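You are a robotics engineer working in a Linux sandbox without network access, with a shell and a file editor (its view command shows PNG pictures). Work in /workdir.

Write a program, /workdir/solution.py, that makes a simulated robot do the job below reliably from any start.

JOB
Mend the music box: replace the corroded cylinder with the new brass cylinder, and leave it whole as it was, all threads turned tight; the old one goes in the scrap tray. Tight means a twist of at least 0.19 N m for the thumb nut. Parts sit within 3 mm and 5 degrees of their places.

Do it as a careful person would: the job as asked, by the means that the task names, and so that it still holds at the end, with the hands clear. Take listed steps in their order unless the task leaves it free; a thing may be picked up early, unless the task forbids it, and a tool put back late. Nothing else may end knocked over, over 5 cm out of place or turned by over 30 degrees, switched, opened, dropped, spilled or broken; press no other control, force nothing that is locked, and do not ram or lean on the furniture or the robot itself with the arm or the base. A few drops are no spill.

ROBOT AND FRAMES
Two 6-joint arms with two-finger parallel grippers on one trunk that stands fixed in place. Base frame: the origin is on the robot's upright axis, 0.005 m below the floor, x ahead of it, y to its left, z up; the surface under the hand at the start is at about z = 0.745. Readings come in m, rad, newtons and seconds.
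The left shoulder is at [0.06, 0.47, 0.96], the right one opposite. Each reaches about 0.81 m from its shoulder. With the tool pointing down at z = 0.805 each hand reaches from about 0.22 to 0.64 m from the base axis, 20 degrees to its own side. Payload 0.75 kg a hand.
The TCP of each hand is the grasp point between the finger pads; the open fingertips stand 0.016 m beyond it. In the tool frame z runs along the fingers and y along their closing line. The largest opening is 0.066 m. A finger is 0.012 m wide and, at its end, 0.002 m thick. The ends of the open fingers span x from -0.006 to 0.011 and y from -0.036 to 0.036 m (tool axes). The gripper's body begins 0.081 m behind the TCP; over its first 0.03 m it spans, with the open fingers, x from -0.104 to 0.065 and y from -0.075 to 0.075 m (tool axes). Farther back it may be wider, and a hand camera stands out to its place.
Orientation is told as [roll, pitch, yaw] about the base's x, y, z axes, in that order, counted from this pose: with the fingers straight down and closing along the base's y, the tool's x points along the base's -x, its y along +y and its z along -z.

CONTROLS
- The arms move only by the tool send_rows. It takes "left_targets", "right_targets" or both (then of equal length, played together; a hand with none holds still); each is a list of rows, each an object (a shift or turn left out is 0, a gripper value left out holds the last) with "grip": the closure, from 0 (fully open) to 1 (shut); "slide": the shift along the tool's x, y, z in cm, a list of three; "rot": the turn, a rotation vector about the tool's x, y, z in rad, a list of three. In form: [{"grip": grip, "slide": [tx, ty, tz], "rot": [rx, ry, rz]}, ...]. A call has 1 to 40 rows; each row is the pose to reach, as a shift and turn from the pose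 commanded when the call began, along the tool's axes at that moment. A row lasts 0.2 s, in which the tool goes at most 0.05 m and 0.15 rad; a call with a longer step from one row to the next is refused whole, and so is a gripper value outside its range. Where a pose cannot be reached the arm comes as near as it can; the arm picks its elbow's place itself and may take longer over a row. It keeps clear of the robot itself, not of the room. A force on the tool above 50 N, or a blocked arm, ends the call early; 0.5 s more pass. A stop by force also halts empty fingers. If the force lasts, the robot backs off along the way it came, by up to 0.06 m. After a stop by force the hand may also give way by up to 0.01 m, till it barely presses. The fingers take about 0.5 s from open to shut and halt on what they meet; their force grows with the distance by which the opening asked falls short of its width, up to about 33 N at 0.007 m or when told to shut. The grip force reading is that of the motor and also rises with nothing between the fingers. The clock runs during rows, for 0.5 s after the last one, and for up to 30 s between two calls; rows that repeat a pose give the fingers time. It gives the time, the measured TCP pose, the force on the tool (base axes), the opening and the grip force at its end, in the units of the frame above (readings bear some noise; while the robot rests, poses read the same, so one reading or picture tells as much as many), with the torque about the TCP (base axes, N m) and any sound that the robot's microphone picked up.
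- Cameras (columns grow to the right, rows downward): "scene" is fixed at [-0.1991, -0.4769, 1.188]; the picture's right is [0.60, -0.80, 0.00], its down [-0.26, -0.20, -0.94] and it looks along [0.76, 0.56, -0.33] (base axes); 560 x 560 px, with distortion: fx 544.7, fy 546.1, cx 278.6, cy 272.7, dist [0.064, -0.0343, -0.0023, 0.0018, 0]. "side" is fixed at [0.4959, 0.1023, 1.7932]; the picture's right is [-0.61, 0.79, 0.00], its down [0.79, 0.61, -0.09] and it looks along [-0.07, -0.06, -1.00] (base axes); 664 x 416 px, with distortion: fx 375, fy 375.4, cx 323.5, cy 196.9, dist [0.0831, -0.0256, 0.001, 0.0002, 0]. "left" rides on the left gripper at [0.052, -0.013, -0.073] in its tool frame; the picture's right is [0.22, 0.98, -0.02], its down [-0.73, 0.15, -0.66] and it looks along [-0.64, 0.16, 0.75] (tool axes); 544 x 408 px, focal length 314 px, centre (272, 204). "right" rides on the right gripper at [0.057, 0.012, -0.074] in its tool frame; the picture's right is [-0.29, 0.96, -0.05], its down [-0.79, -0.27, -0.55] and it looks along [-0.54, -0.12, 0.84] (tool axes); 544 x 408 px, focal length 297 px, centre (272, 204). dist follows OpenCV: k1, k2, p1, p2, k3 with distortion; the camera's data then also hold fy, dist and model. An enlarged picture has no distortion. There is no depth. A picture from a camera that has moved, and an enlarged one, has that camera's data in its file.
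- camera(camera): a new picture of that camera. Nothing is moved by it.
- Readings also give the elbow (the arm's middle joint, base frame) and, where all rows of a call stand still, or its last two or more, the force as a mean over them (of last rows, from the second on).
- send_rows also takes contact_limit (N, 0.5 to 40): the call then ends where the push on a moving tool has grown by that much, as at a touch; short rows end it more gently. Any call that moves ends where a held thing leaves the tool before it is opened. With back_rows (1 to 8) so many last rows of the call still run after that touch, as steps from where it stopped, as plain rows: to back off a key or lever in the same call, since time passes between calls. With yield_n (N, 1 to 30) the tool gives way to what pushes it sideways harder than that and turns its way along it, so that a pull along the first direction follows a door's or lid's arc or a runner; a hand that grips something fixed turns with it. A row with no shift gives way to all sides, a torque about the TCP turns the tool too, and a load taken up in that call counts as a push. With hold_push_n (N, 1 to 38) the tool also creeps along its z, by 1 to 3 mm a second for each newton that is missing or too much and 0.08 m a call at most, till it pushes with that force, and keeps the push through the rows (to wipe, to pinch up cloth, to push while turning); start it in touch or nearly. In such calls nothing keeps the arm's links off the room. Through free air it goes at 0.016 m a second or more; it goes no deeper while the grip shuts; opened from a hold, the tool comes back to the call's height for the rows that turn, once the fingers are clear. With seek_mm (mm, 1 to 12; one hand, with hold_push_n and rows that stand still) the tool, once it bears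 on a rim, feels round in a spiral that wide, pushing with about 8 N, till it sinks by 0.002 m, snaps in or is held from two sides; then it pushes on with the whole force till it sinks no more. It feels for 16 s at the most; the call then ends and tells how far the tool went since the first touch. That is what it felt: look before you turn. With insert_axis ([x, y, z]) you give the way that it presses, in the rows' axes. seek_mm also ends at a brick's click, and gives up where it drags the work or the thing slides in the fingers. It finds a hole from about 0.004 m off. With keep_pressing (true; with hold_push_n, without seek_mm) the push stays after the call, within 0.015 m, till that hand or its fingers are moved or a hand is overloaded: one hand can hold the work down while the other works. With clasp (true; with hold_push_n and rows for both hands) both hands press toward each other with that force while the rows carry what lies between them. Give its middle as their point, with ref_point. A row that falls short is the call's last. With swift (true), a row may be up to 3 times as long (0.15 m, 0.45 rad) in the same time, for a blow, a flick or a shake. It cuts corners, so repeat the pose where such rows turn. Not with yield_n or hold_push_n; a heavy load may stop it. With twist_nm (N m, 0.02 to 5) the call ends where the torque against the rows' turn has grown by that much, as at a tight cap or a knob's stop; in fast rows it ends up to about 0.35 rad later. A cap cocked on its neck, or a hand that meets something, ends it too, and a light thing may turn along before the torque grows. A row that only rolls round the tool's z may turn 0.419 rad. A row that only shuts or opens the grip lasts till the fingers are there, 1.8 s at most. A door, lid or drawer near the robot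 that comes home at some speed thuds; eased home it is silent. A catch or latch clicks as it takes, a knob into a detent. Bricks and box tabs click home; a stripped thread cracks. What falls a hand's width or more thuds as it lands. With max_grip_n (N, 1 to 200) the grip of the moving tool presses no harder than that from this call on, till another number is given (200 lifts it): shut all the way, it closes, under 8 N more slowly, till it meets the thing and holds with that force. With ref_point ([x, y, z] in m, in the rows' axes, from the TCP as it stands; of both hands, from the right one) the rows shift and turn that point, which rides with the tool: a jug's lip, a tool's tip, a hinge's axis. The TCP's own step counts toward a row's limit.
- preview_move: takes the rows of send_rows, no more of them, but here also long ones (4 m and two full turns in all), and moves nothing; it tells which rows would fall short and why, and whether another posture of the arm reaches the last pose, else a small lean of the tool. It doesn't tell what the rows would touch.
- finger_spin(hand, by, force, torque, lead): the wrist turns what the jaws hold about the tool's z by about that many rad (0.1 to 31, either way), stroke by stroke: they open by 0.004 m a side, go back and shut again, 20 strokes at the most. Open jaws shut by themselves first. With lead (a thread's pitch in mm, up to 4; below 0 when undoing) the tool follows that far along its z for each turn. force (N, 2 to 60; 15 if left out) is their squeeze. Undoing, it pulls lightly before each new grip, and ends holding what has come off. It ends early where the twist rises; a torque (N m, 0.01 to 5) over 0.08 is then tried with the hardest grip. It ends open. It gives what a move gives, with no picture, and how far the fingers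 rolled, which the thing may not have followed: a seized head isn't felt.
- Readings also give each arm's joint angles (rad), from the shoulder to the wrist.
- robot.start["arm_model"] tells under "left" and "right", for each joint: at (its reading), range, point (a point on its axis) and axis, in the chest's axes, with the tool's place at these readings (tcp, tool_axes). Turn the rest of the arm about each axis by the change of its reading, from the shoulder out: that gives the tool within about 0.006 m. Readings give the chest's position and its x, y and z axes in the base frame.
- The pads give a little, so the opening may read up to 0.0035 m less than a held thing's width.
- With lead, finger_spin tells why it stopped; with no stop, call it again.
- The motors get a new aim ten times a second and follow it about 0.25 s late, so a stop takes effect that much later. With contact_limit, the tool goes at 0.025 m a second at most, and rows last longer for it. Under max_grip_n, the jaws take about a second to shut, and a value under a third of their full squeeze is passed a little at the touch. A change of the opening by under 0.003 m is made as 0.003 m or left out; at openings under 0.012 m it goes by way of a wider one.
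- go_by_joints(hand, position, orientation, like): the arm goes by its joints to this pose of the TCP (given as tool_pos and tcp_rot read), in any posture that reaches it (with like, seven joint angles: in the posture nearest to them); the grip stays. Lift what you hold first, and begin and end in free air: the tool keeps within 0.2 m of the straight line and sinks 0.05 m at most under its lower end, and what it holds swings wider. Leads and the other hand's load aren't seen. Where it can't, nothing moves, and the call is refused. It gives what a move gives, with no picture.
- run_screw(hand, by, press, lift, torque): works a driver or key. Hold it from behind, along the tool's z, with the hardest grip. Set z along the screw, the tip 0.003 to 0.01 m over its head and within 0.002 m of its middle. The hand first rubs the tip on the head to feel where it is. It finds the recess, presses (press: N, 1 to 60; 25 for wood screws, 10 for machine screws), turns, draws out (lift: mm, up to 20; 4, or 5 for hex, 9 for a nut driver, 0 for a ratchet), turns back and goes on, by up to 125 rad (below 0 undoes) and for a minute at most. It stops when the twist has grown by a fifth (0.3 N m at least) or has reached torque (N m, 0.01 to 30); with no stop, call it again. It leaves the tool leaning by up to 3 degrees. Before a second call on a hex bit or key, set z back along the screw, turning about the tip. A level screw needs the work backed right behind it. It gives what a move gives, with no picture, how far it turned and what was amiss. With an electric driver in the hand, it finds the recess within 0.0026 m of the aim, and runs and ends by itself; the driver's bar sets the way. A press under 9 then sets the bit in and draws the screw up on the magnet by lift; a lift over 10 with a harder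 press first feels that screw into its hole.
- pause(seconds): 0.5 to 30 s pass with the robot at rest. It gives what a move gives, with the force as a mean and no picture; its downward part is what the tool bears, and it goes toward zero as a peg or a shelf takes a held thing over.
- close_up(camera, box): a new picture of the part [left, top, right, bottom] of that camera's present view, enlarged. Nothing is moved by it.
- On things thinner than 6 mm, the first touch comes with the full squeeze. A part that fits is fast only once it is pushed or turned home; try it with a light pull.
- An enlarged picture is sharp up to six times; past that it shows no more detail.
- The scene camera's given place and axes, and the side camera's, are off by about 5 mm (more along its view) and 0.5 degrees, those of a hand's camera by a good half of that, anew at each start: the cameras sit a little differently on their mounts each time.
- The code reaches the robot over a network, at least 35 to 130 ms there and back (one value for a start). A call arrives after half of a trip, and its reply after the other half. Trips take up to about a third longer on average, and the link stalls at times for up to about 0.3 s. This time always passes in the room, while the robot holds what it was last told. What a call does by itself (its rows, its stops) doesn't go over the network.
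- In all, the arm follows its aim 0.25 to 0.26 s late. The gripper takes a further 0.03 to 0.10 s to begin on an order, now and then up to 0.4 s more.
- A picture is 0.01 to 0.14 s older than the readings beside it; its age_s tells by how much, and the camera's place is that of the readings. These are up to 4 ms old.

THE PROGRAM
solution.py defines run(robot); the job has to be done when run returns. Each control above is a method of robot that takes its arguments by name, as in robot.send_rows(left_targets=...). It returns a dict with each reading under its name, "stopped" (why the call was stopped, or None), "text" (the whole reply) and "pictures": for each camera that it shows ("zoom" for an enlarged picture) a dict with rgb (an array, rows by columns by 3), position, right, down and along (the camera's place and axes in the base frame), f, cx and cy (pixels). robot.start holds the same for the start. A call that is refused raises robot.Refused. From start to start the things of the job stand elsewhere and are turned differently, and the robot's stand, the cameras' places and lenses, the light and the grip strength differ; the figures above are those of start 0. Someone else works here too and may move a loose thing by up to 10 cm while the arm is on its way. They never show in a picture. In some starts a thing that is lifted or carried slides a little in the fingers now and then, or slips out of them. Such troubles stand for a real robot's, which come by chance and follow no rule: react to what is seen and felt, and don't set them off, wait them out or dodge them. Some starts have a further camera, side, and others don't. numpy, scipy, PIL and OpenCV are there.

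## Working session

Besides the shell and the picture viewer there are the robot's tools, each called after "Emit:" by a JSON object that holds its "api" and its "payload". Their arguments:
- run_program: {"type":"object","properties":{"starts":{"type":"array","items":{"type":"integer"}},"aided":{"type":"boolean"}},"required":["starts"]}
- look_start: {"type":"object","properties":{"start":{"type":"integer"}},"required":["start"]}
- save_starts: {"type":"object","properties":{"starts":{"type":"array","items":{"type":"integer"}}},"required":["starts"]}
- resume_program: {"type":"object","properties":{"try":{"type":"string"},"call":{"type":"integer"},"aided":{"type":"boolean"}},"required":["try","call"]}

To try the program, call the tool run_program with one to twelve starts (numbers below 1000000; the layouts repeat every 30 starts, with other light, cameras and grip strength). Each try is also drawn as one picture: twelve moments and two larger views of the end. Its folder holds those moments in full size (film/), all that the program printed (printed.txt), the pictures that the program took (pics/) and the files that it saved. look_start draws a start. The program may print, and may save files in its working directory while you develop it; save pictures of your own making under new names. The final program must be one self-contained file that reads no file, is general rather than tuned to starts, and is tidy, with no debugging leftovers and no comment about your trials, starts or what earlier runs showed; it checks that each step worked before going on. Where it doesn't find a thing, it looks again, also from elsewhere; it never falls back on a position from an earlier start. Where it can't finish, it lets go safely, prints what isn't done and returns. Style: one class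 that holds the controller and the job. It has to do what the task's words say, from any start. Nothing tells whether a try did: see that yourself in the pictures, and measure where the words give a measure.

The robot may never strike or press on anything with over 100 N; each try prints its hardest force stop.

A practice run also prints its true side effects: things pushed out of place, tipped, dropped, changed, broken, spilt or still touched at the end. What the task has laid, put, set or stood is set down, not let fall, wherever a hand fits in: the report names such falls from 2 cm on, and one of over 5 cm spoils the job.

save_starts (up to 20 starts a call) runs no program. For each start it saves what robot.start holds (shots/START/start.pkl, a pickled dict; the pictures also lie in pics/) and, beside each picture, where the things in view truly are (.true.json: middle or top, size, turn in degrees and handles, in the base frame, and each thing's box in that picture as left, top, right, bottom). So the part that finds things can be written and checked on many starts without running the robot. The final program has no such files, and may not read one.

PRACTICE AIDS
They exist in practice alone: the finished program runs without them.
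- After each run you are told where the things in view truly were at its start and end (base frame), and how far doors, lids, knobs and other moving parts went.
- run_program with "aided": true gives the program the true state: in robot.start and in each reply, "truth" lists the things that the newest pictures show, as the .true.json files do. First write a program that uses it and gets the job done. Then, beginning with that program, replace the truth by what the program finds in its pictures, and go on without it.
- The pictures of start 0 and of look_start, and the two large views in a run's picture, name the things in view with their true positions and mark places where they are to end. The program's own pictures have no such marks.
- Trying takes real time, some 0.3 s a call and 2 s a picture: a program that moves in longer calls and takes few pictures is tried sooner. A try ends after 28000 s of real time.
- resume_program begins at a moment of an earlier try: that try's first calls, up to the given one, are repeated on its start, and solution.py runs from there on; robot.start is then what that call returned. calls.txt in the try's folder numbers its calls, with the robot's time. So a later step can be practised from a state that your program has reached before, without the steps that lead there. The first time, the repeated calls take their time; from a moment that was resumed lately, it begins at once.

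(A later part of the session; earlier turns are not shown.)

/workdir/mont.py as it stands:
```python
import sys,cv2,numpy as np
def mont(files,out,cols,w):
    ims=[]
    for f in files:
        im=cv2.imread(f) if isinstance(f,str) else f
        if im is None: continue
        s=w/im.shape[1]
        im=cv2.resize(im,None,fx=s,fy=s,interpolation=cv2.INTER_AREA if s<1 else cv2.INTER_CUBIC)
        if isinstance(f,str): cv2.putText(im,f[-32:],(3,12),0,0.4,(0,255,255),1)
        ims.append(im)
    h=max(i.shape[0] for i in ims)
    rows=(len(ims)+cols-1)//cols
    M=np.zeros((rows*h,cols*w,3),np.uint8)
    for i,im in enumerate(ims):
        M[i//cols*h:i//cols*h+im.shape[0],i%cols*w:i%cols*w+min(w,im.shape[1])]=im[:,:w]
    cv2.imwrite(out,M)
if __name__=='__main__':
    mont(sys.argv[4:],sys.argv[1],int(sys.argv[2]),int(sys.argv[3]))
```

View /workdir/v/a.png

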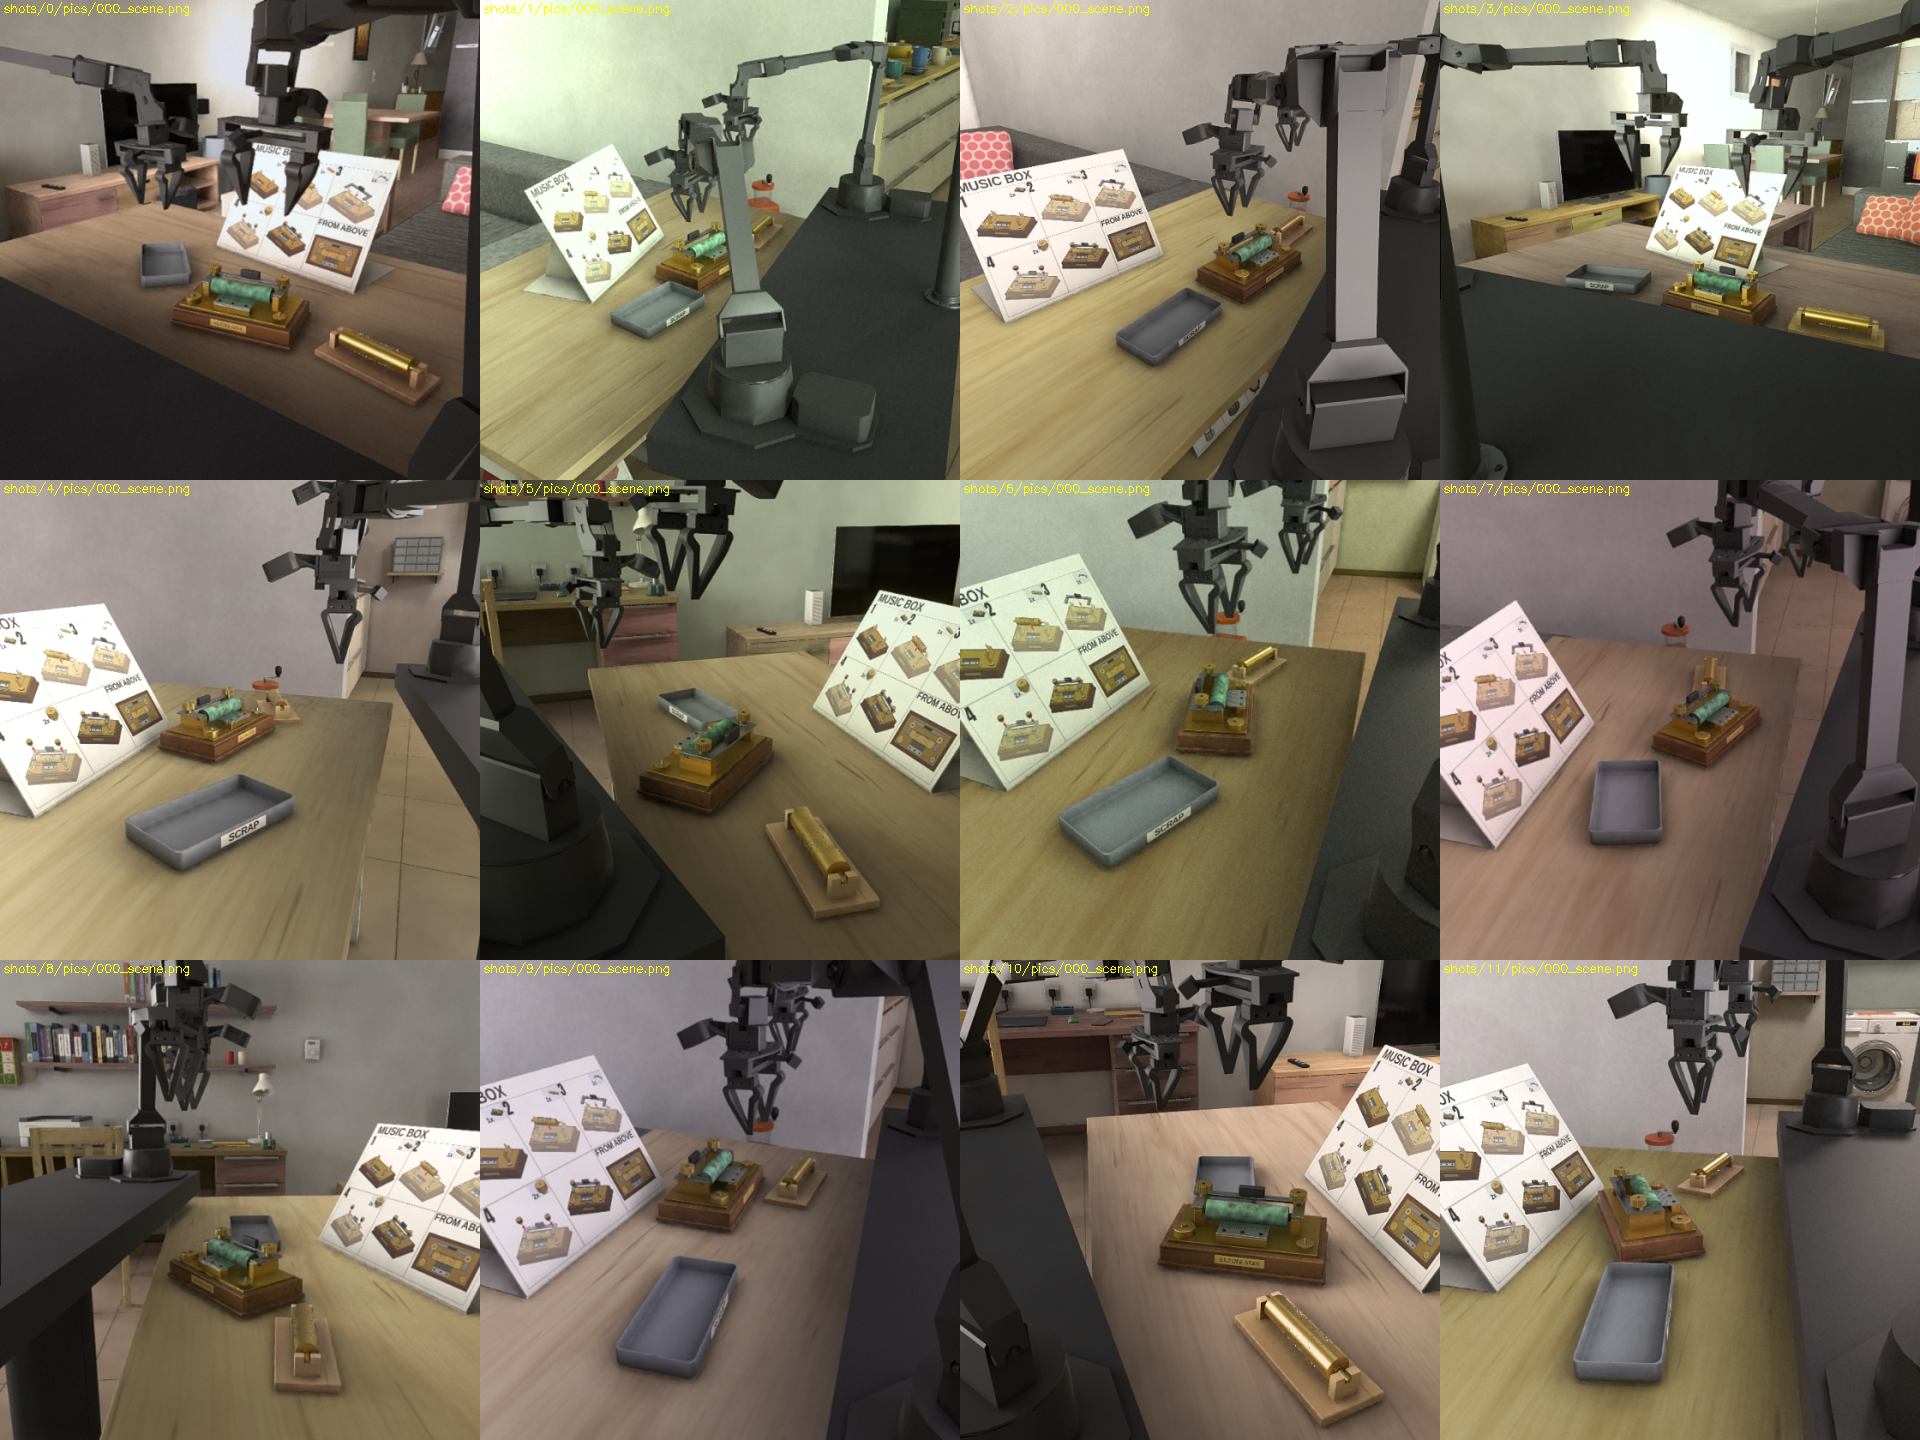

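```bash
cd /workdir; cat > solution.py <<'E'
import numpy as np, time
def run(robot):
    s=robot.start
    print(s.keys())
    print(s.get('truth'))
    print([a for a in dir(robot) if not a.startswith('_')])
    for cam,box in [('scene',[190,290,370,420]),('scene',[360,360,520,490]),('side',[255,150,360,240]),('side',[200,100,280,180]),('side',[128,230,332,416]),('right',[270,30,500,235]),('left',[0,0,230,140]),('scene',[300,305,350,355])]:
        t=time.time()
        r=robot.close_up(camera=cam,box=box)
        print(time.time()-t,r['text'])
        print({k:(v if k!='rgb' else v.shape) for k,v in r['pictures']['zoom'].items()})
    print(r.keys())
    r=robot.send_rows(right_targets=[{'slide':[0,-4*i,0]} for i in range(1,5)])
    print(r['text'],r['pictures'].keys())
    print(r.get('truth'))
    r=robot.close_up(camera='scene',box=[250,160,470,345])
    r=robot.preview_move(right_targets=[{'slide':[0,-4*i,0]} for i in range(1,5)])
    print(r)
    r=robot.pause(seconds=0.5)
    print(r)
E
```

```text
(no output)
```

Emit:
{"api": "run_program", "payload": {"starts": [0], "aided": true}}

```text
start 0: the program ran to its end; ended at 3 s after 12 calls; force stops 0; side effects: none; picture: runs/002_start0/film.png
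truly, at the start (base frame, m): music box middle [0.441, -0.006, 0.789], turned -76.0 degrees; brass cylinder middle [0.449, -0.261, 0.778], turned -99.0 degrees; bearing bridge middle [0.458, -0.002, 0.824], turned -76.0 degrees; thumb nut middle [0.45, 0.068, 0.828], turned 178.0 degrees; thumb nut middle [0.483, -0.067, 0.828], turned -76.0 degrees; corroded cylinder middle [0.441, -0.006, 0.81], turned -76.0 degrees; scrap top [0.529, 0.292, 0.749], turned -132.0 degrees; scrap tray middle [0.529, 0.292, 0.759], turned -132.0 degrees; cylinder holder middle [0.449, -0.261, 0.764], turned -99.0 degrees; music box leaflet middle [0.794, 0.071, 0.878], turned -97.0 degrees
truly, at the end (base frame, m): music box middle [0.441, -0.006, 0.789], turned -76.0 degrees; brass cylinder middle [0.449, -0.261, 0.778], turned -99.0 degrees; bearing bridge middle [0.458, -0.002, 0.824], turned -76.0 degrees; thumb nut middle [0.45, 0.068, 0.828], turned 178.0 degrees; thumb nut middle [0.483, -0.067, 0.828], turned -76.0 degrees; corroded cylinder middle [0.441, -0.006, 0.81], turned -76.0 degrees; scrap top [0.529, 0.292, 0.749], turned -132.0 degrees; scrap tray middle [0.529, 0.292, 0.759], turned -132.0 degrees; cylinder holder middle [0.449, -0.261, 0.764], turned -99.0 degrees; music box leaflet middle [0.794, 0.071, 0.878], turned -97.0 degrees
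t angles: [0.56, -0.154, 0.0, 1.834, 0.003, 1.48, 0.555]\nright_elbow: [0.0711, -0.463, 1.266]\nchest position: [-0.0002, -0.0001, 0.96]\nchest axes: [[1.0, 0.0, 0.0], [0.0, 1.0, 0.0], [0.0, 0.0, 1.0]]', 't': 3.4, 'left_tool_pos': [0.3841, 0.1614, 0.9737], 'left_tcp_rot': [0.011, 0.012, -0.003], 'left_contact_force': [-2.7, 3.2, -1.3], 'left_mean force': [-3.39, 3.03, -1.54], 'left_wrist_torque': [-0.15, -0.25, 0.03], 'left_gripper_width': 0.0659, 'left_gripper_force': 0.2, 'left_joint angles': [0.761, 0.335, 0.0, 1.405, 0.002, 1.419, 0.756], 'left_elbow': [0.172, 0.3631, 1.224], 'right_tool_pos': [0.3202, -0.306, 1.0328], 'right_tcp_rot': [-0.007, 0.017, 0.004], 'right_contact_force': [6.6, 4.0, 2.2], 'right_mean force': [6.06, 3.76, 2.88], 'right_wrist_torque': [-0.06, 0.23, -0.02], 'right_gripper_width': 0.0659, 'right_gripper_force': 0.0, 'right_joint angles': [0.56, -0.154, 0.0, 1.834, 0.003, 1.48, 0.555], 'right_elbow': [0.0711, -0.463, 1.266], 'chest position': [-0.0002, -0.0001, 0.96], 'chest axes': [[1.0, 0.0, 0.0], [0.0, 1.0, 0.0], [0.0, 0.0, 1.0]], 'truth': [{'name': 'music box', 'centre': [0.441, -0.006, 0.789], 'size': [0.234, 0.137, 0.088], 'yaw': -76.0, 'tilt': 0, 'foot_top_z': [0.745, 0.833]}, {'name': 'brass cylinder', 'centre': [0.449, -0.261, 0.778], 'size': [0.152, 0.029, 0.029], 'yaw': -99.0, 'tilt': 0, 'foot_top_z': [0.763, 0.793]}, {'name': 'bearing bridge', 'centre': [0.458, -0.002, 0.824], 'size': [0.16, 0.058, 0.02], 'yaw': -76.0, 'tilt': 0, 'foot_top_z': [0.814, 0.834]}, {'name': 'thumb nut', 'centre': [0.45, 0.068, 0.828], 'size': [0.025, 0.025, 0.02], 'yaw': 178.0, 'tilt': 0, 'foot_top_z': [0.819, 0.838]}, {'name': 'thumb nut', 'centre': [0.483, -0.067, 0.828], 'size': [0.025, 0.025, 0.02], 'yaw': -76.0, 'tilt': 0, 'foot_top_z': [0.818, 0.838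]}, {'name': 'corroded cylinder', 'centre': [0.441, -0.006, 0.81], 'size': [0.152, 0.029, 0.029], 'yaw': -76.0, 'tilt': 0, 'foot_top_z': [0.796, 0.825]}, {'name': 'scrap', 'top': [0.529, 0.292, 0.749], 'size': [0.203, 0.104], 'yaw': -132.0}, {'name': 'scrap tray', 'centre': [0.529, 0.292, 0.759], 'size': [0.208, 0.11, 0.029], 'yaw': -132.0, 'tilt': 0, 'foot_top_z': [0.745, 0.774]}, {'name': 'cylinder holder', 'centre': [0.449, -0.261, 0.764], 'size': [0.176, 0.078, 0.038], 'yaw': -99.0, 'tilt': 0, 'foot_top_z': [0.745, 0.783]}, {'name': 'music box leaflet', 'centre': [0.794, 0.071, 0.878], 'size': [0.42, 0.193, 0.265], 'yaw': -97.0, 'tilt': 0, 'foot_top_z': [0.745, 1.01]}], 'pictures': {}}
```

```bash
cd /workdir; ls -R runs/002_start0; cat runs/002_start0/calls.txt; cut -c1-900 runs/002_start0/printed.txt; cd runs/002_start0/pics; python3 /workdir/mont.py /workdir/v/a.png 3 640 *zoom.png
```

```text
runs/002_start0:
calls.txt
film
film.png
pics
printed.txt
solution.py

runs/002_start0/film:
00_0s.png
01_0s.png
02_0s.png
03_0s.png
04_0s.png
05_0s.png
06_3s.png
07_3s.png
08_3s.png
09_3s.png
10_3s.png
11_3s.png

runs/002_start0/pics:
000_left.json
000_left.png
000_right.json
000_right.png
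000_scene.json
000_scene.png
000_side.json
000_side.png
001_zoom.json
001_zoom.png
002_zoom.json
002_zoom.png
003_zoom.json
003_zoom.png
004_zoom.json
004_zoom.png
005_zoom.json
005_zoom.png
006_zoom.json
006_zoom.png
007_zoom.json
007_zoom.png
008_zoom.json
008_zoom.png
010_zoom.json
010_zoom.png
1 0.1 s close_up
2 0.2 s close_up
3 0.3 s close_up
4 0.4 s close_up
5 0.5 s close_up
6 0.5 s close_up
7 0.6 s close_up
8 0.7 s close_up
9 2.2 s send_rows
10 2.2 s close_up
11 2.3 s preview_move
12 3.4 s pause
dict_keys(['stopped', 'text', 't', 'left_tool_pos', 'left_tcp_rot', 'left_contact_force', 'left_wrist_torque', 'left_gripper_width', 'left_gripper_force', 'left_joint angles', 'left_elbow', 'right_tool_pos', 'right_tcp_rot', 'right_contact_force', 'right_wrist_torque', 'right_gripper_width', 'right_gripper_force', 'right_joint angles', 'right_elbow', 'chest position', 'chest axes', 'truth', 'pictures', 'arm_model'])
[{'name': 'music box', 'centre': [0.441, -0.006, 0.789], 'size': [0.234, 0.137, 0.088], 'yaw': -76.0, 'tilt': 0, 'foot_top_z': [0.745, 0.833]}, {'name': 'brass cylinder', 'centre': [0.449, -0.261, 0.778], 'size': [0.152, 0.029, 0.029], 'yaw': -99.0, 'tilt': 0, 'foot_top_z': [0.763, 0.793]}, {'name': 'bearing bridge', 'centre': [0.458, -0.002, 0.824], 'size': [0.16, 0.058, 0.02], 'yaw': -76.0, 'tilt': 0, 'foot_top_z': [0.814, 0.834]}, {'name': 'thumb nut', 'centre': [0.45, 0.068, 0.828], 'size': [0.025, 0.025, 0.02], 'yaw': 178.0, 'tilt': 0, 'foot_top_z': [0.819, 0.838]}, {'name': 'thumb nut', 'centre': [0.483, -0.067, 0.828], 'size': [0.025, 0.025, 0.02], 'yaw': -76.0, 'tilt': 0, 'foot_top_z': [0.818, 0.838]}, {'name': 'corroded cylinder', 'centre': [0.441, -0.006, 0.81], 'size': [0.152, 0.029, 0.029], 'yaw': -76.0, 'tilt': 0, 'foot_top_z': [0.796, 0.825]}, {'name':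 'scrap', 'top': [0.52
['Refused', 'start']
0.5578923225402832 3.12 times; it has an f, cx and cy of its own
{'position': array([-0.1991, -0.4769,  1.188 ]), 'right': array([ 0.5975, -0.8019,  0.    ]), 'down': array([-0.2649, -0.1973, -0.9439]), 'along': array([ 0.7569,  0.5639, -0.3303]), 'f': 1697.5, 'cx': 275.7, 'cy': 24.7, 'age_s': 0.029, 'rgb': (560, 560, 3)}
0.4168086051940918 3.55 times; it has an f, cx and cy of its own
{'position': array([-0.1991, -0.4769,  1.188 ]), 'right': array([ 0.5975, -0.8019,  0.    ]), 'down': array([-0.2649, -0.1973, -0.9439]), 'along': array([ 0.7569,  0.5639, -0.3303]), 'f': 1935.6, 'cx': -286.0, 'cy': -255.4, 'age_s': 0.043, 'rgb': (560, 560, 3)}
0.4344000816345215 4.62 times; it has an f, cx and cy of its own
{'position': array([0.4959, 0.1023, 1.7932]), 'right': array([-0.6137,  0.7896,  0.    ]), 'down': array([ 0.786 ,  0.6109, -0.0949]), 'along': array([-0.0749, -0.0582, -0.9955]), 'f': 1733.8, 'cx': 405.6, 'cy': 216.2, 'age_s': 0.034, 'rgb': (415, 664, 3)}
0.38025426864624023 5.22 times; it has an f, cx and cy of its own
{'position': array([0.4959, 0.1023, 1.7932]), 'right': array([-0.6137,  0.7896,  0.    ]), 'down': array([ 0.786 ,  0.6109, -0.0949]), 'along': array([-0.0749, -0.0582, -0.9955]), 'f': 1958.4, 'cx': 764.5, 'cy': 502.6, 'age_s': 0.024, 'rgb': (415, 664, 3)}
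0.3894200325012207 2.29 times; it has an f, cx and cy of its own
{'position': array([0.4959, 0.1023, 1.7932]), 'right': array([-0.6137,  0.7896,  0.    ]), 'down': array([ 0.786 ,  0.6109, -0.0949]), 'along': array([-0.0749, -0.0582, -0.9955]), 'f': 859.4, 'cx': 541.8, 'cy': -74.1, 'age_s': 0.038, 'rgb': (415, 664, 3)}
0.29729413986206055 1.99 times; it has an f, cx and cy of its own
{'position': array([ 0.2634, -0.1352,  1.1072]), 'right': array([0.2867, 0.9573, 0.0378]), 'down': array([ 0.7992, -0.2609,  0.5414]), 'along': array([ 0.5282, -0.1249, -0.8398]), 'f': 590.5, 'cx': 47.1, 'cy': 346.3, 'age_s': 0.018, 'rgb': (408, 544, 3)}
0.35834360122680664 2.37 times; it has an f, cx and cy of its own
{'position': array([0.3331, 0.1491, 1.0485]), 'right': array([-0.2137,  0.9763,  0.0346]), 'down': array([0.7411, 0.1389, 0.6568]), 'along': array([ 0.6365,  0.1659, -0.7532]), 'f': 743.0, 'cx': 643.3, 'cy': 482.5, 'age_s': 0.027, 'rgb': (408, 544, 3)}
0.4413156509399414 11.22 times; it has an f, cx and cy of its own
{'position': array([-0.1991, -0.4769,  1.188 ]), 'right': array([ 0.5975, -0.8019,  0.    ]), 'down': array([-0.2649, -0.1973, -0.9439]), 'along': array([ 0.7569,  0.5639, -0.3303]), 'f': 6112.6, 'cx': -240.0, 'cy': -360.8, 'age_s': 0.022, 'rgb': (560, 560, 3)}
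dict_keys(['stopped', 'text', '11.22 times; it has an f, cx and cy of its own', 'truth', 'pictures'])
t: 2.2
left_tool_pos: [0.3841, 0.1614, 0.9737]
left_tcp_rot: [0.011, 0.012, -0.003]
left_contact_force: [-3.7, 2.4, -2.5]
left_wrist_torque: [-0.11, -0.22, 0.0]
left_gripper_width: 0.0659
left_gripper_force: 0.1
left_joint angles: [0.761, 0.335, 0.0, 1.405, 0.002, 1.419, 0.756]
left_elbow: [0.172, 0.3631, 1.224]
right_tool_pos: [0.3209, -0.3058, 1.0338]
right_tcp_rot: [-0.007, 0.017, 0.002]
right_contact_force: [5.8, 4.0, 3.0]
right_wrist_torque: [-0.06, 0.16, -0.04]
right_gripper_width: 0.0659
right_gripper_force: 0.0
right_joint angles: [0.56, -0.152, 0.0, 1.831, 0.003, 1.482, 0.555]
right_elbow: [0.0711, -0.463, 1.266]
right joints allow a turn about the tool's z of: [2.443, -3.491]
chest position: [-0.0002, -0.0001, 0.96]
chest axes: [[1.0, 0.0, 0.0], [0.0, 1.0, 0.0], [0.0, 0.0, 1.0]] dict_keys([])
[{'name': 'music box', 'centre': [0.441, -0.006, 0.789], 'size': [0.234, 0.137, 0.088], 'yaw': -76.0, 'tilt': 0, 'foot_top_z': [0.745, 0.833]}, {'name': 'brass cylinder', 'centre': [0.449, -0.261, 0.778], 'size': [0.152, 0.029, 0.029], 'yaw': -99.0, 'tilt': 0, 'foot_top_z': [0.763, 0.793]}, {'name': 'bearing bridge', 'centre': [0.458, -0.002, 0.824], 'size': [0.16, 0.058, 0.02], 'yaw': -76.0, 'tilt': 0, 'foot_top_z': [0.814, 0.834]}, {'name': 'thumb nut', 'centre': [0.45, 0.068, 0.828], 'size': [0.025, 0.025, 0.02], 'yaw': 178.0, 'tilt': 0, 'foot_top_z': [0.819, 0.838]}, {'name': 'thumb nut', 'centre': [0.483, -0.067, 0.828], 'size': [0.025, 0.025, 0.02], 'yaw': -76.0, 'tilt': 0, 'foot_top_z': [0.818, 0.838]}, {'name': 'corroded cylinder', 'centre': [0.441, -0.006, 0.81], 'size': [0.152, 0.029, 0.029], 'yaw': -76.0, 'tilt': 0, 'foot_top_z': [0.796, 0.825]}, {'name': 'scrap',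 'top': [0.52
{'stopped': None, 'text': 'every row is in reach', 'every row is in reach': '', 'truth': [{'name': 'music box', 'centre': [0.441, -0.006, 0.789], 'size': [0.234, 0.137, 0.088], 'yaw': -76.0, 'tilt': 0, 'foot_top_z': [0.745, 0.833]}, {'name': 'brass cylinder', 'centre': [0.449, -0.261, 0.778], 'size': [0.152, 0.029, 0.029], 'yaw': -99.0, 'tilt': 0, 'foot_top_z': [0.763, 0.793]}, {'name': 'bearing bridge', 'centre': [0.458, -0.002, 0.824], 'size': [0.16, 0.058, 0.02], 'yaw': -76.0, 'tilt': 0, 'foot_top_z': [0.814, 0.834]}, {'name': 'thumb nut', 'centre': [0.45, 0.068, 0.828], 'size': [0.025, 0.025, 0.02], 'yaw': 178.0, 'tilt': 0, 'foot_top_z': [0.819, 0.838]}, {'name': 'thumb nut', 'centre': [0.483, -0.067, 0.828], 'size': [0.025, 0.025, 0.02], 'yaw': -76.0, 'tilt': 0, 'foot_top_z': [0.818, 0.838]}, {'name': 'corroded cylinder', 'centre': [0.441, -0.006, 0.81], 'size': [0.152, 0.029, 0.029
{'stopped': None, 'text': 't: 3.4\nleft_tool_pos: [0.3841, 0.1614, 0.9737]\nleft_tcp_rot: [0.011, 0.012, -0.003]\nleft_contact_force: [-2.7, 3.2, -1.3]\nleft_mean force: [-3.39, 3.03, -1.54]\nleft_wrist_torque: [-0.15, -0.25, 0.03]\nleft_gripper_width: 0.0659\nleft_gripper_force: 0.2\nleft_joint angles: [0.761, 0.335, 0.0, 1.405, 0.002, 1.419, 0.756]\nleft_elbow: [0.172, 0.3631, 1.224]\nright_tool_pos: [0.3202, -0.306, 1.0328]\nright_tcp_rot: [-0.007, 0.017, 0.004]\nright_contact_force: [6.6, 4.0, 2.2]\nright_mean force: [6.06, 3.76, 2.88]\nright_wrist_torque: [-0.06, 0.23, -0.02]\nright_gripper_width: 0.0659\nright_gripper_force: 0.0\nright_joint angles: [0.56, -0.154, 0.0, 1.834, 0.003, 1.48, 0.555]\nright_elbow: [0.0711, -0.463, 1.266]\nchest position: [-0.0002, -0.0001, 0.96]\nchest axes: [[1.0, 0.0, 0.0], [0.0, 1.0, 0.0], [0.0, 0.0, 1.0]]', 't': 3.4, 'left_tool_pos': [0.3841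, 0.1614
```

View /workdir/v/a.png

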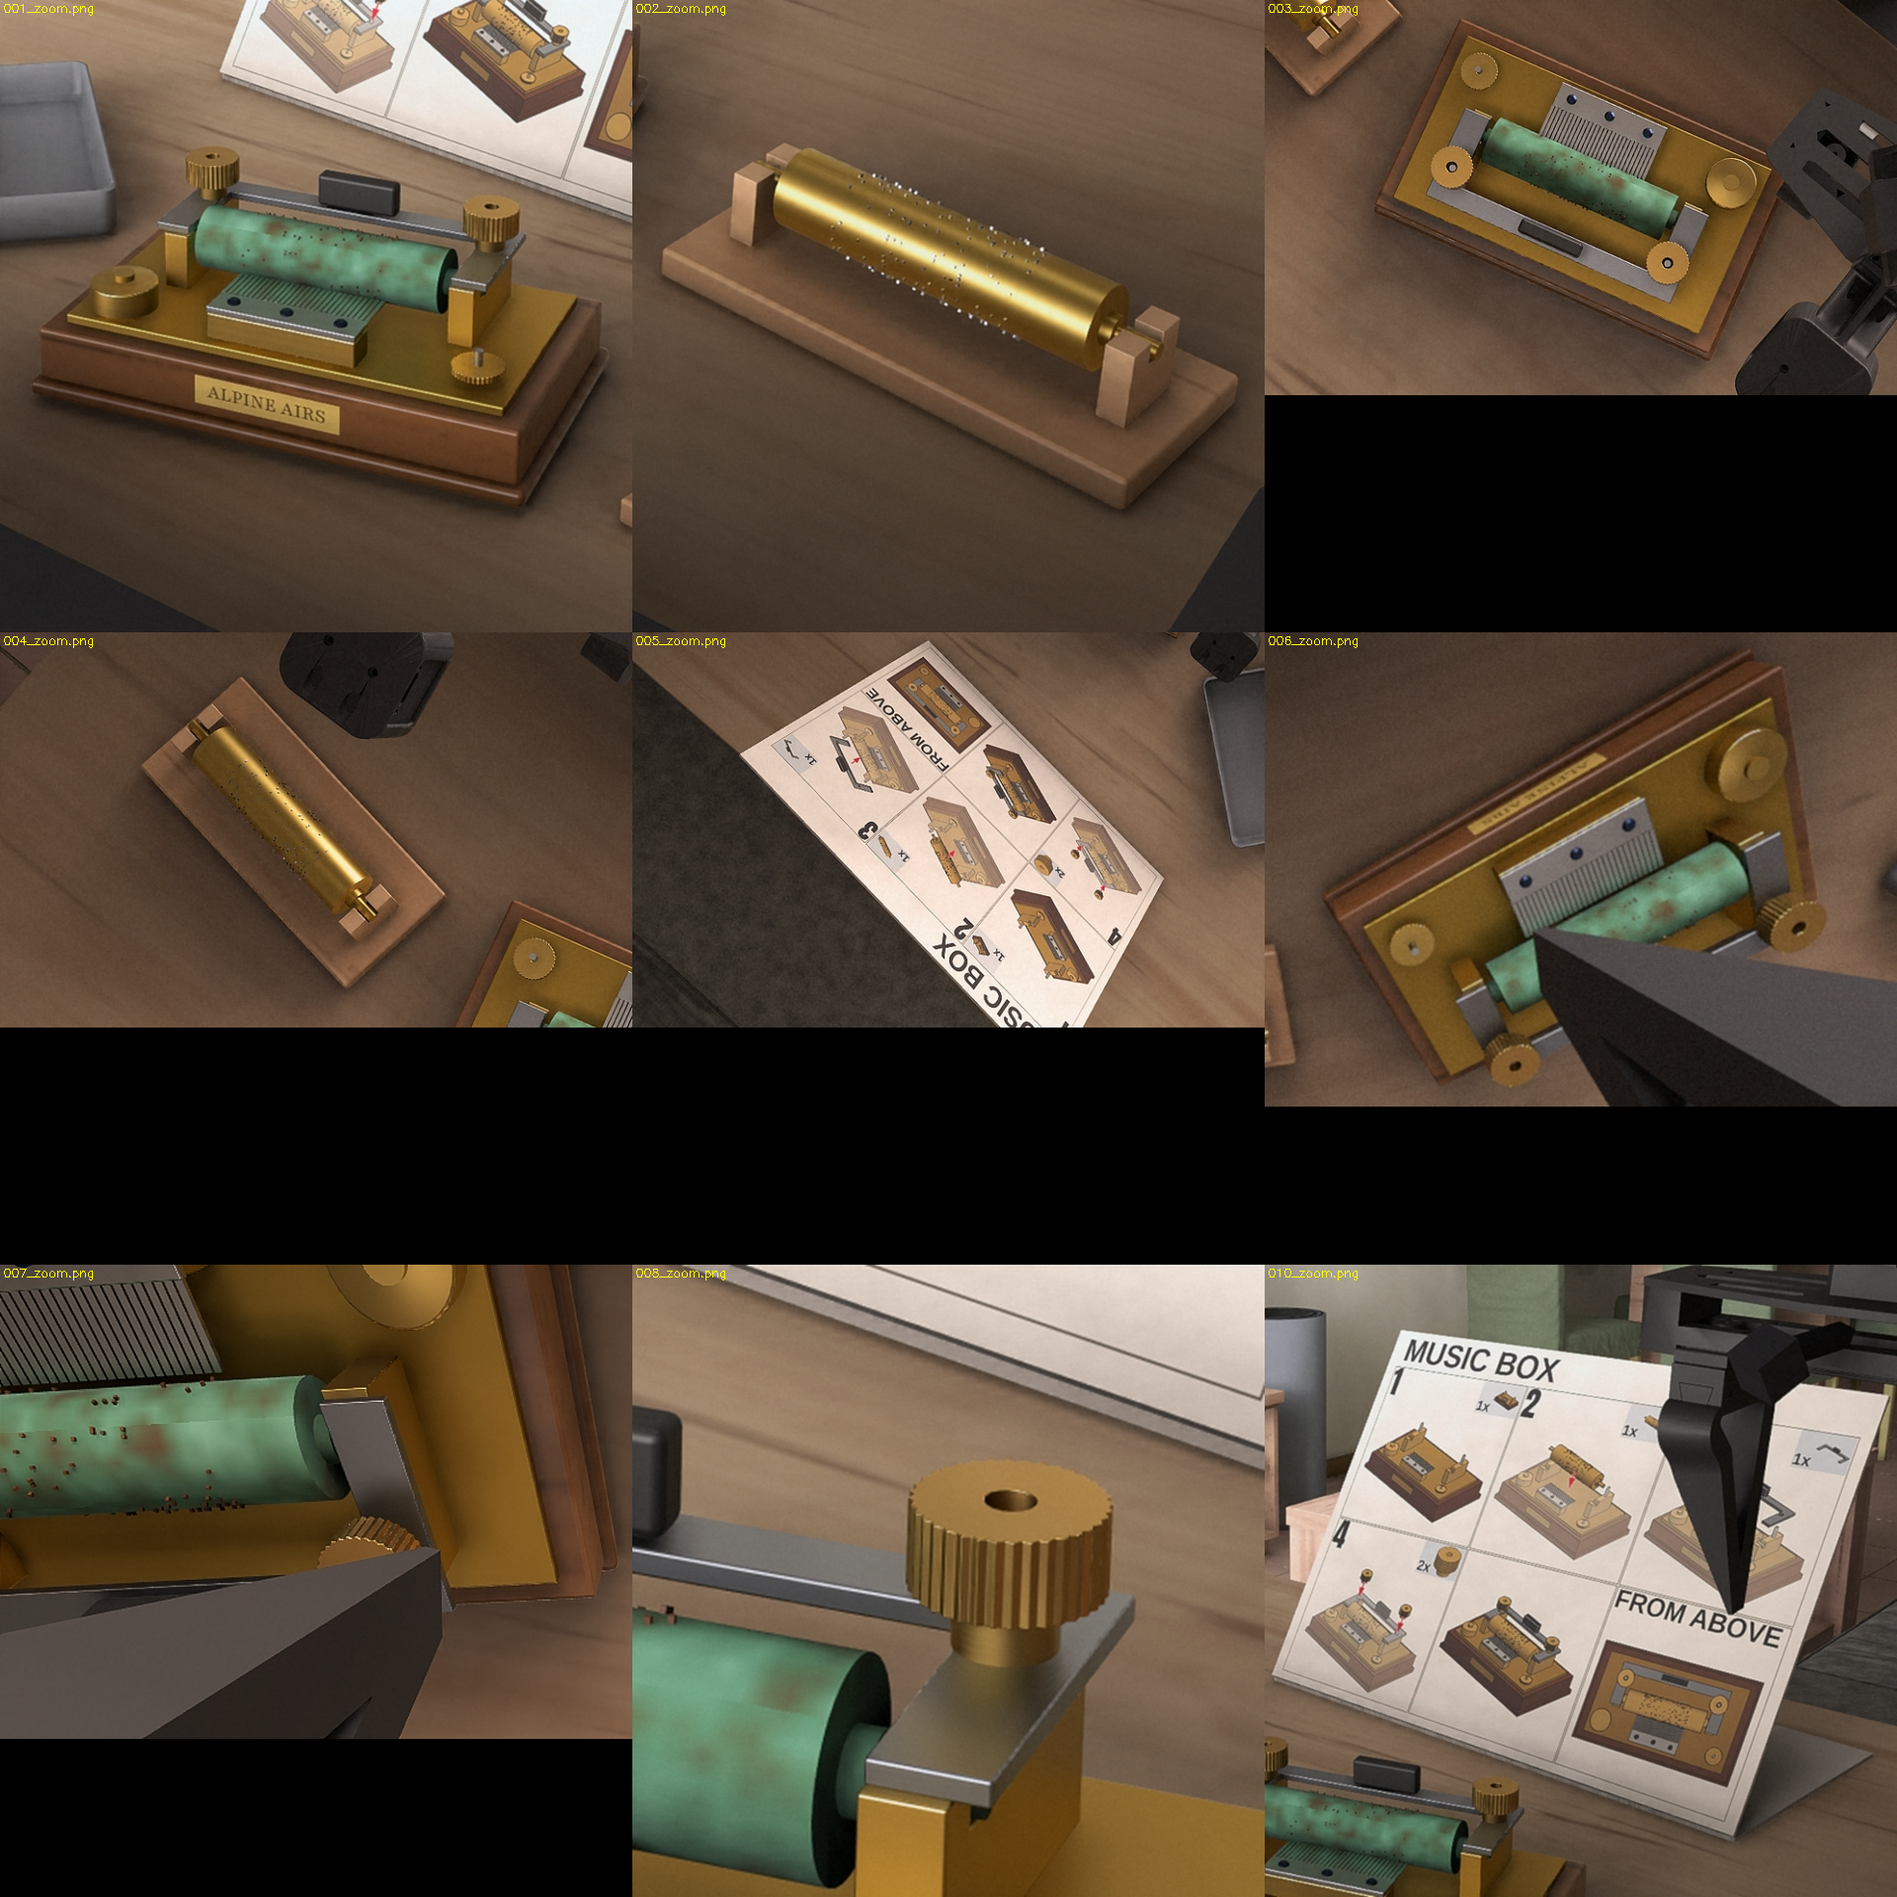

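```bash
cd /workdir; python3 mont.py v/a.png 5 384 shots/{0,1,2,3,4,5,6,7,8,9,10,11,12,13,14}/pics/000_{left,right}.png; cat > cams.py <<'E'
import pickle,numpy as np
from scipy.spatial.transform import Rotation as Ro
np.set_printoptions(precision=3,suppress=True,linewidth=200)
D=np.diag([-1.,1,-1])
for s in range(20):
    d=pickle.load(open(f'shots/{s}/start.pkl','rb'))
    for h in('left','right'):
        R=Ro.from_euler('xyz',d[h+'_tcp_rot']).as_matrix()@D
        p=d['pictures'][h]
        c=R.T@(p['position']-d[h+'_tool_pos'])
        A=np.array([R.T@p[k] for k in('right','down','along')])
        q=A@(-c)
        print(s,h[0],c,A[0],A[2],p['f'],p['rgb'].shape[:2],'dist' in p,(q[:2]/q[2]*p['f']+[p['cx'],p['cy']]).round())
E
python3 cams.py
```

```text
0 l [ 0.052 -0.012 -0.074] [ 0.217  0.976 -0.022] [-0.644  0.16   0.748] 314.1 (408, 544) False [267. 171.]
0 r [ 0.057  0.012 -0.074] [-0.29   0.956 -0.049] [-0.536 -0.12   0.835] 296.7 (408, 544) False [275. 229.]
1 l [ 0.05  -0.008 -0.074] [ 0.236  0.972 -0.004] [-0.544  0.135  0.828] 300.5 (408, 544) False [257. 207.]
1 r [ 0.047  0.012 -0.071] [-0.155  0.988  0.007] [-0.546 -0.091  0.833] 274.3 (408, 544) False [260. 209.]
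2 l [ 0.048 -0.005 -0.071] [0.239 0.97  0.051] [-0.642  0.118  0.758] 254.0 (408, 544) False [263. 173.]
2 r [ 0.049  0.011 -0.07 ] [-0.283  0.958  0.039] [-0.535 -0.191  0.823] 256.4 (408, 544) False [290. 208.]
3 l [ 0.049 -0.012 -0.073] [ 0.248  0.967 -0.054] [-0.607  0.199  0.77 ] 287.9 (408, 544) False [256. 177.]
3 r [ 0.049  0.01  -0.073] [-0.244  0.969 -0.045] [-0.536 -0.096  0.838] 288.3 (408, 544) False [268. 212.]
4 l [ 0.057 -0.01  -0.076] [0.335 0.942 0.004] [-0.57   0.199  0.797] 314.5 (408, 544) False [241. 204.]
4 r [ 0.05   0.013 -0.069] [-0.251  0.966  0.065] [-0.535 -0.194  0.822] 258.8 (408, 544) False [284. 216.]
5 l [ 0.05  -0.015 -0.075] [0.274 0.96  0.057] [-0.553  0.108  0.826] 266.4 (408, 544) False [286. 208.]
5 r [ 0.048  0.015 -0.069] [-0.289  0.954 -0.08 ] [-0.651 -0.135  0.747] 304.8 (408, 544) False [249. 174.]
6 l [ 0.052 -0.013 -0.074] [ 0.144  0.99  -0.001] [-0.526  0.077  0.847] 252.8 (408, 544) False [285. 220.]
6 r [ 0.048  0.008 -0.073] [-0.286  0.953 -0.105] [-0.627 -0.103  0.772] 265.2 (408, 544) False [267. 179.]
7 l [ 0.047 -0.011 -0.071] [0.303 0.953 0.032] [-0.63   0.175  0.756] 303.7 (408, 544) False [267. 169.]
7 r [ 0.054  0.015 -0.074] [-0.308  0.951 -0.001] [-0.576 -0.186  0.796] 298.5 (408, 544) False [280. 204.]
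8 l [ 0.047 -0.014 -0.074] [ 0.277  0.96  -0.042] [-0.579  0.202  0.79 ] 291.1 (408, 544) False [264. 184.]
8 r [ 0.05   0.008 -0.071] [-0.233  0.972 -0.029] [-0.539 -0.104  0.836] 285.0 (408, 544) False [279. 213.]
9 l [ 0.053 -0.009 -0.075] [0.264 0.962 0.064] [-0.604  0.114  0.789] 304.2 (408, 544) False [269. 193.]
9 r [ 0.047  0.014 -0.072] [-0.289  0.957 -0.002] [-0.623 -0.186  0.76 ] 303.0 (408, 544) False [272. 172.]
10 l [ 0.053 -0.013 -0.07 ] [0.294 0.951 0.095] [-0.617  0.114  0.778] 250.4 (408, 544) False [282. 201.]
10 r [ 0.049  0.009 -0.072] [-0.278  0.96   0.03 ] [-0.604 -0.199  0.772] 280.3 (408, 544) False [295. 179.]
11 l [ 0.053 -0.011 -0.076] [ 0.306  0.952 -0.013] [-0.584  0.198  0.787] 294.6 (408, 544) False [251. 190.]
11 r [ 0.052  0.014 -0.072] [-0.273  0.961  0.04 ] [-0.6   -0.202  0.774] 284.3 (408, 544) False [283. 192.]
12 l [ 0.052 -0.012 -0.071] [0.234 0.971 0.052] [-0.623  0.109  0.775] 284.0 (408, 544) False [283. 194.]
12 r [ 0.052  0.015 -0.07 ] [-0.219  0.975  0.027] [-0.542 -0.145  0.828] 298.4 (408, 544) False [266. 221.]
13 l [ 0.056 -0.009 -0.073] [ 0.268  0.963 -0.037] [-0.604  0.198  0.772] 260.5 (408, 544) False [247. 197.]
13 r [ 0.053  0.015 -0.069] [-0.326  0.945 -0.02 ] [-0.631 -0.201  0.75 ] 274.2 (408, 544) False [277. 189.]
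14 l [ 0.056 -0.013 -0.075] [ 0.2    0.979 -0.052] [-0.554  0.157  0.817] 261.3 (408, 544) False [265. 215.]
14 r [ 0.052  0.017 -0.072] [-0.214  0.977 -0.005] [-0.583 -0.124  0.803] 313.5 (408, 544) False [251. 206.]
15 l [ 0.054 -0.007 -0.071] [0.149 0.989 0.   ] [-0.63   0.094  0.771] 307.8 (408, 544) False [269. 193.]
15 r [ 0.05   0.009 -0.072] [-0.157  0.987  0.031] [-0.65  -0.127  0.749] 265.7 (408, 544) False [274. 175.]
16 l [ 0.056 -0.014 -0.076] [0.343 0.939 0.034] [-0.558  0.174  0.812] 297.7 (408, 544) False [261. 210.]
16 r [ 0.049  0.02  -0.075] [-0.144  0.99   0.012] [-0.609 -0.099  0.787] 282.5 (408, 544) False [235. 187.]
17 l [ 0.049 -0.008 -0.073] [ 0.223  0.974 -0.038] [-0.509  0.149  0.848] 269.1 (408, 544) False [254. 214.]
17 r [ 0.047  0.013 -0.073] [-0.27   0.962 -0.05 ] [-0.549 -0.111  0.828] 305.1 (408, 544) False [259. 204.]
18 l [ 0.051 -0.017 -0.073] [0.221 0.974 0.053] [-0.618  0.098  0.78 ] 297.0 (408, 544) False [304. 193.]
18 r [ 0.05   0.01  -0.075] [-0.221  0.971  0.09 ] [-0.59  -0.206  0.781] 278.2 (408, 544) False [298. 184.]
19 l [ 0.046 -0.013 -0.072] [ 0.258  0.963 -0.075] [-0.523  0.205  0.827] 284.3 (408, 544) False [256. 203.]
19 r [ 0.047  0.019 -0.073] [-0.278  0.958 -0.074] [-0.636 -0.126  0.761] 265.4 (408, 544) False [240. 179.]
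```

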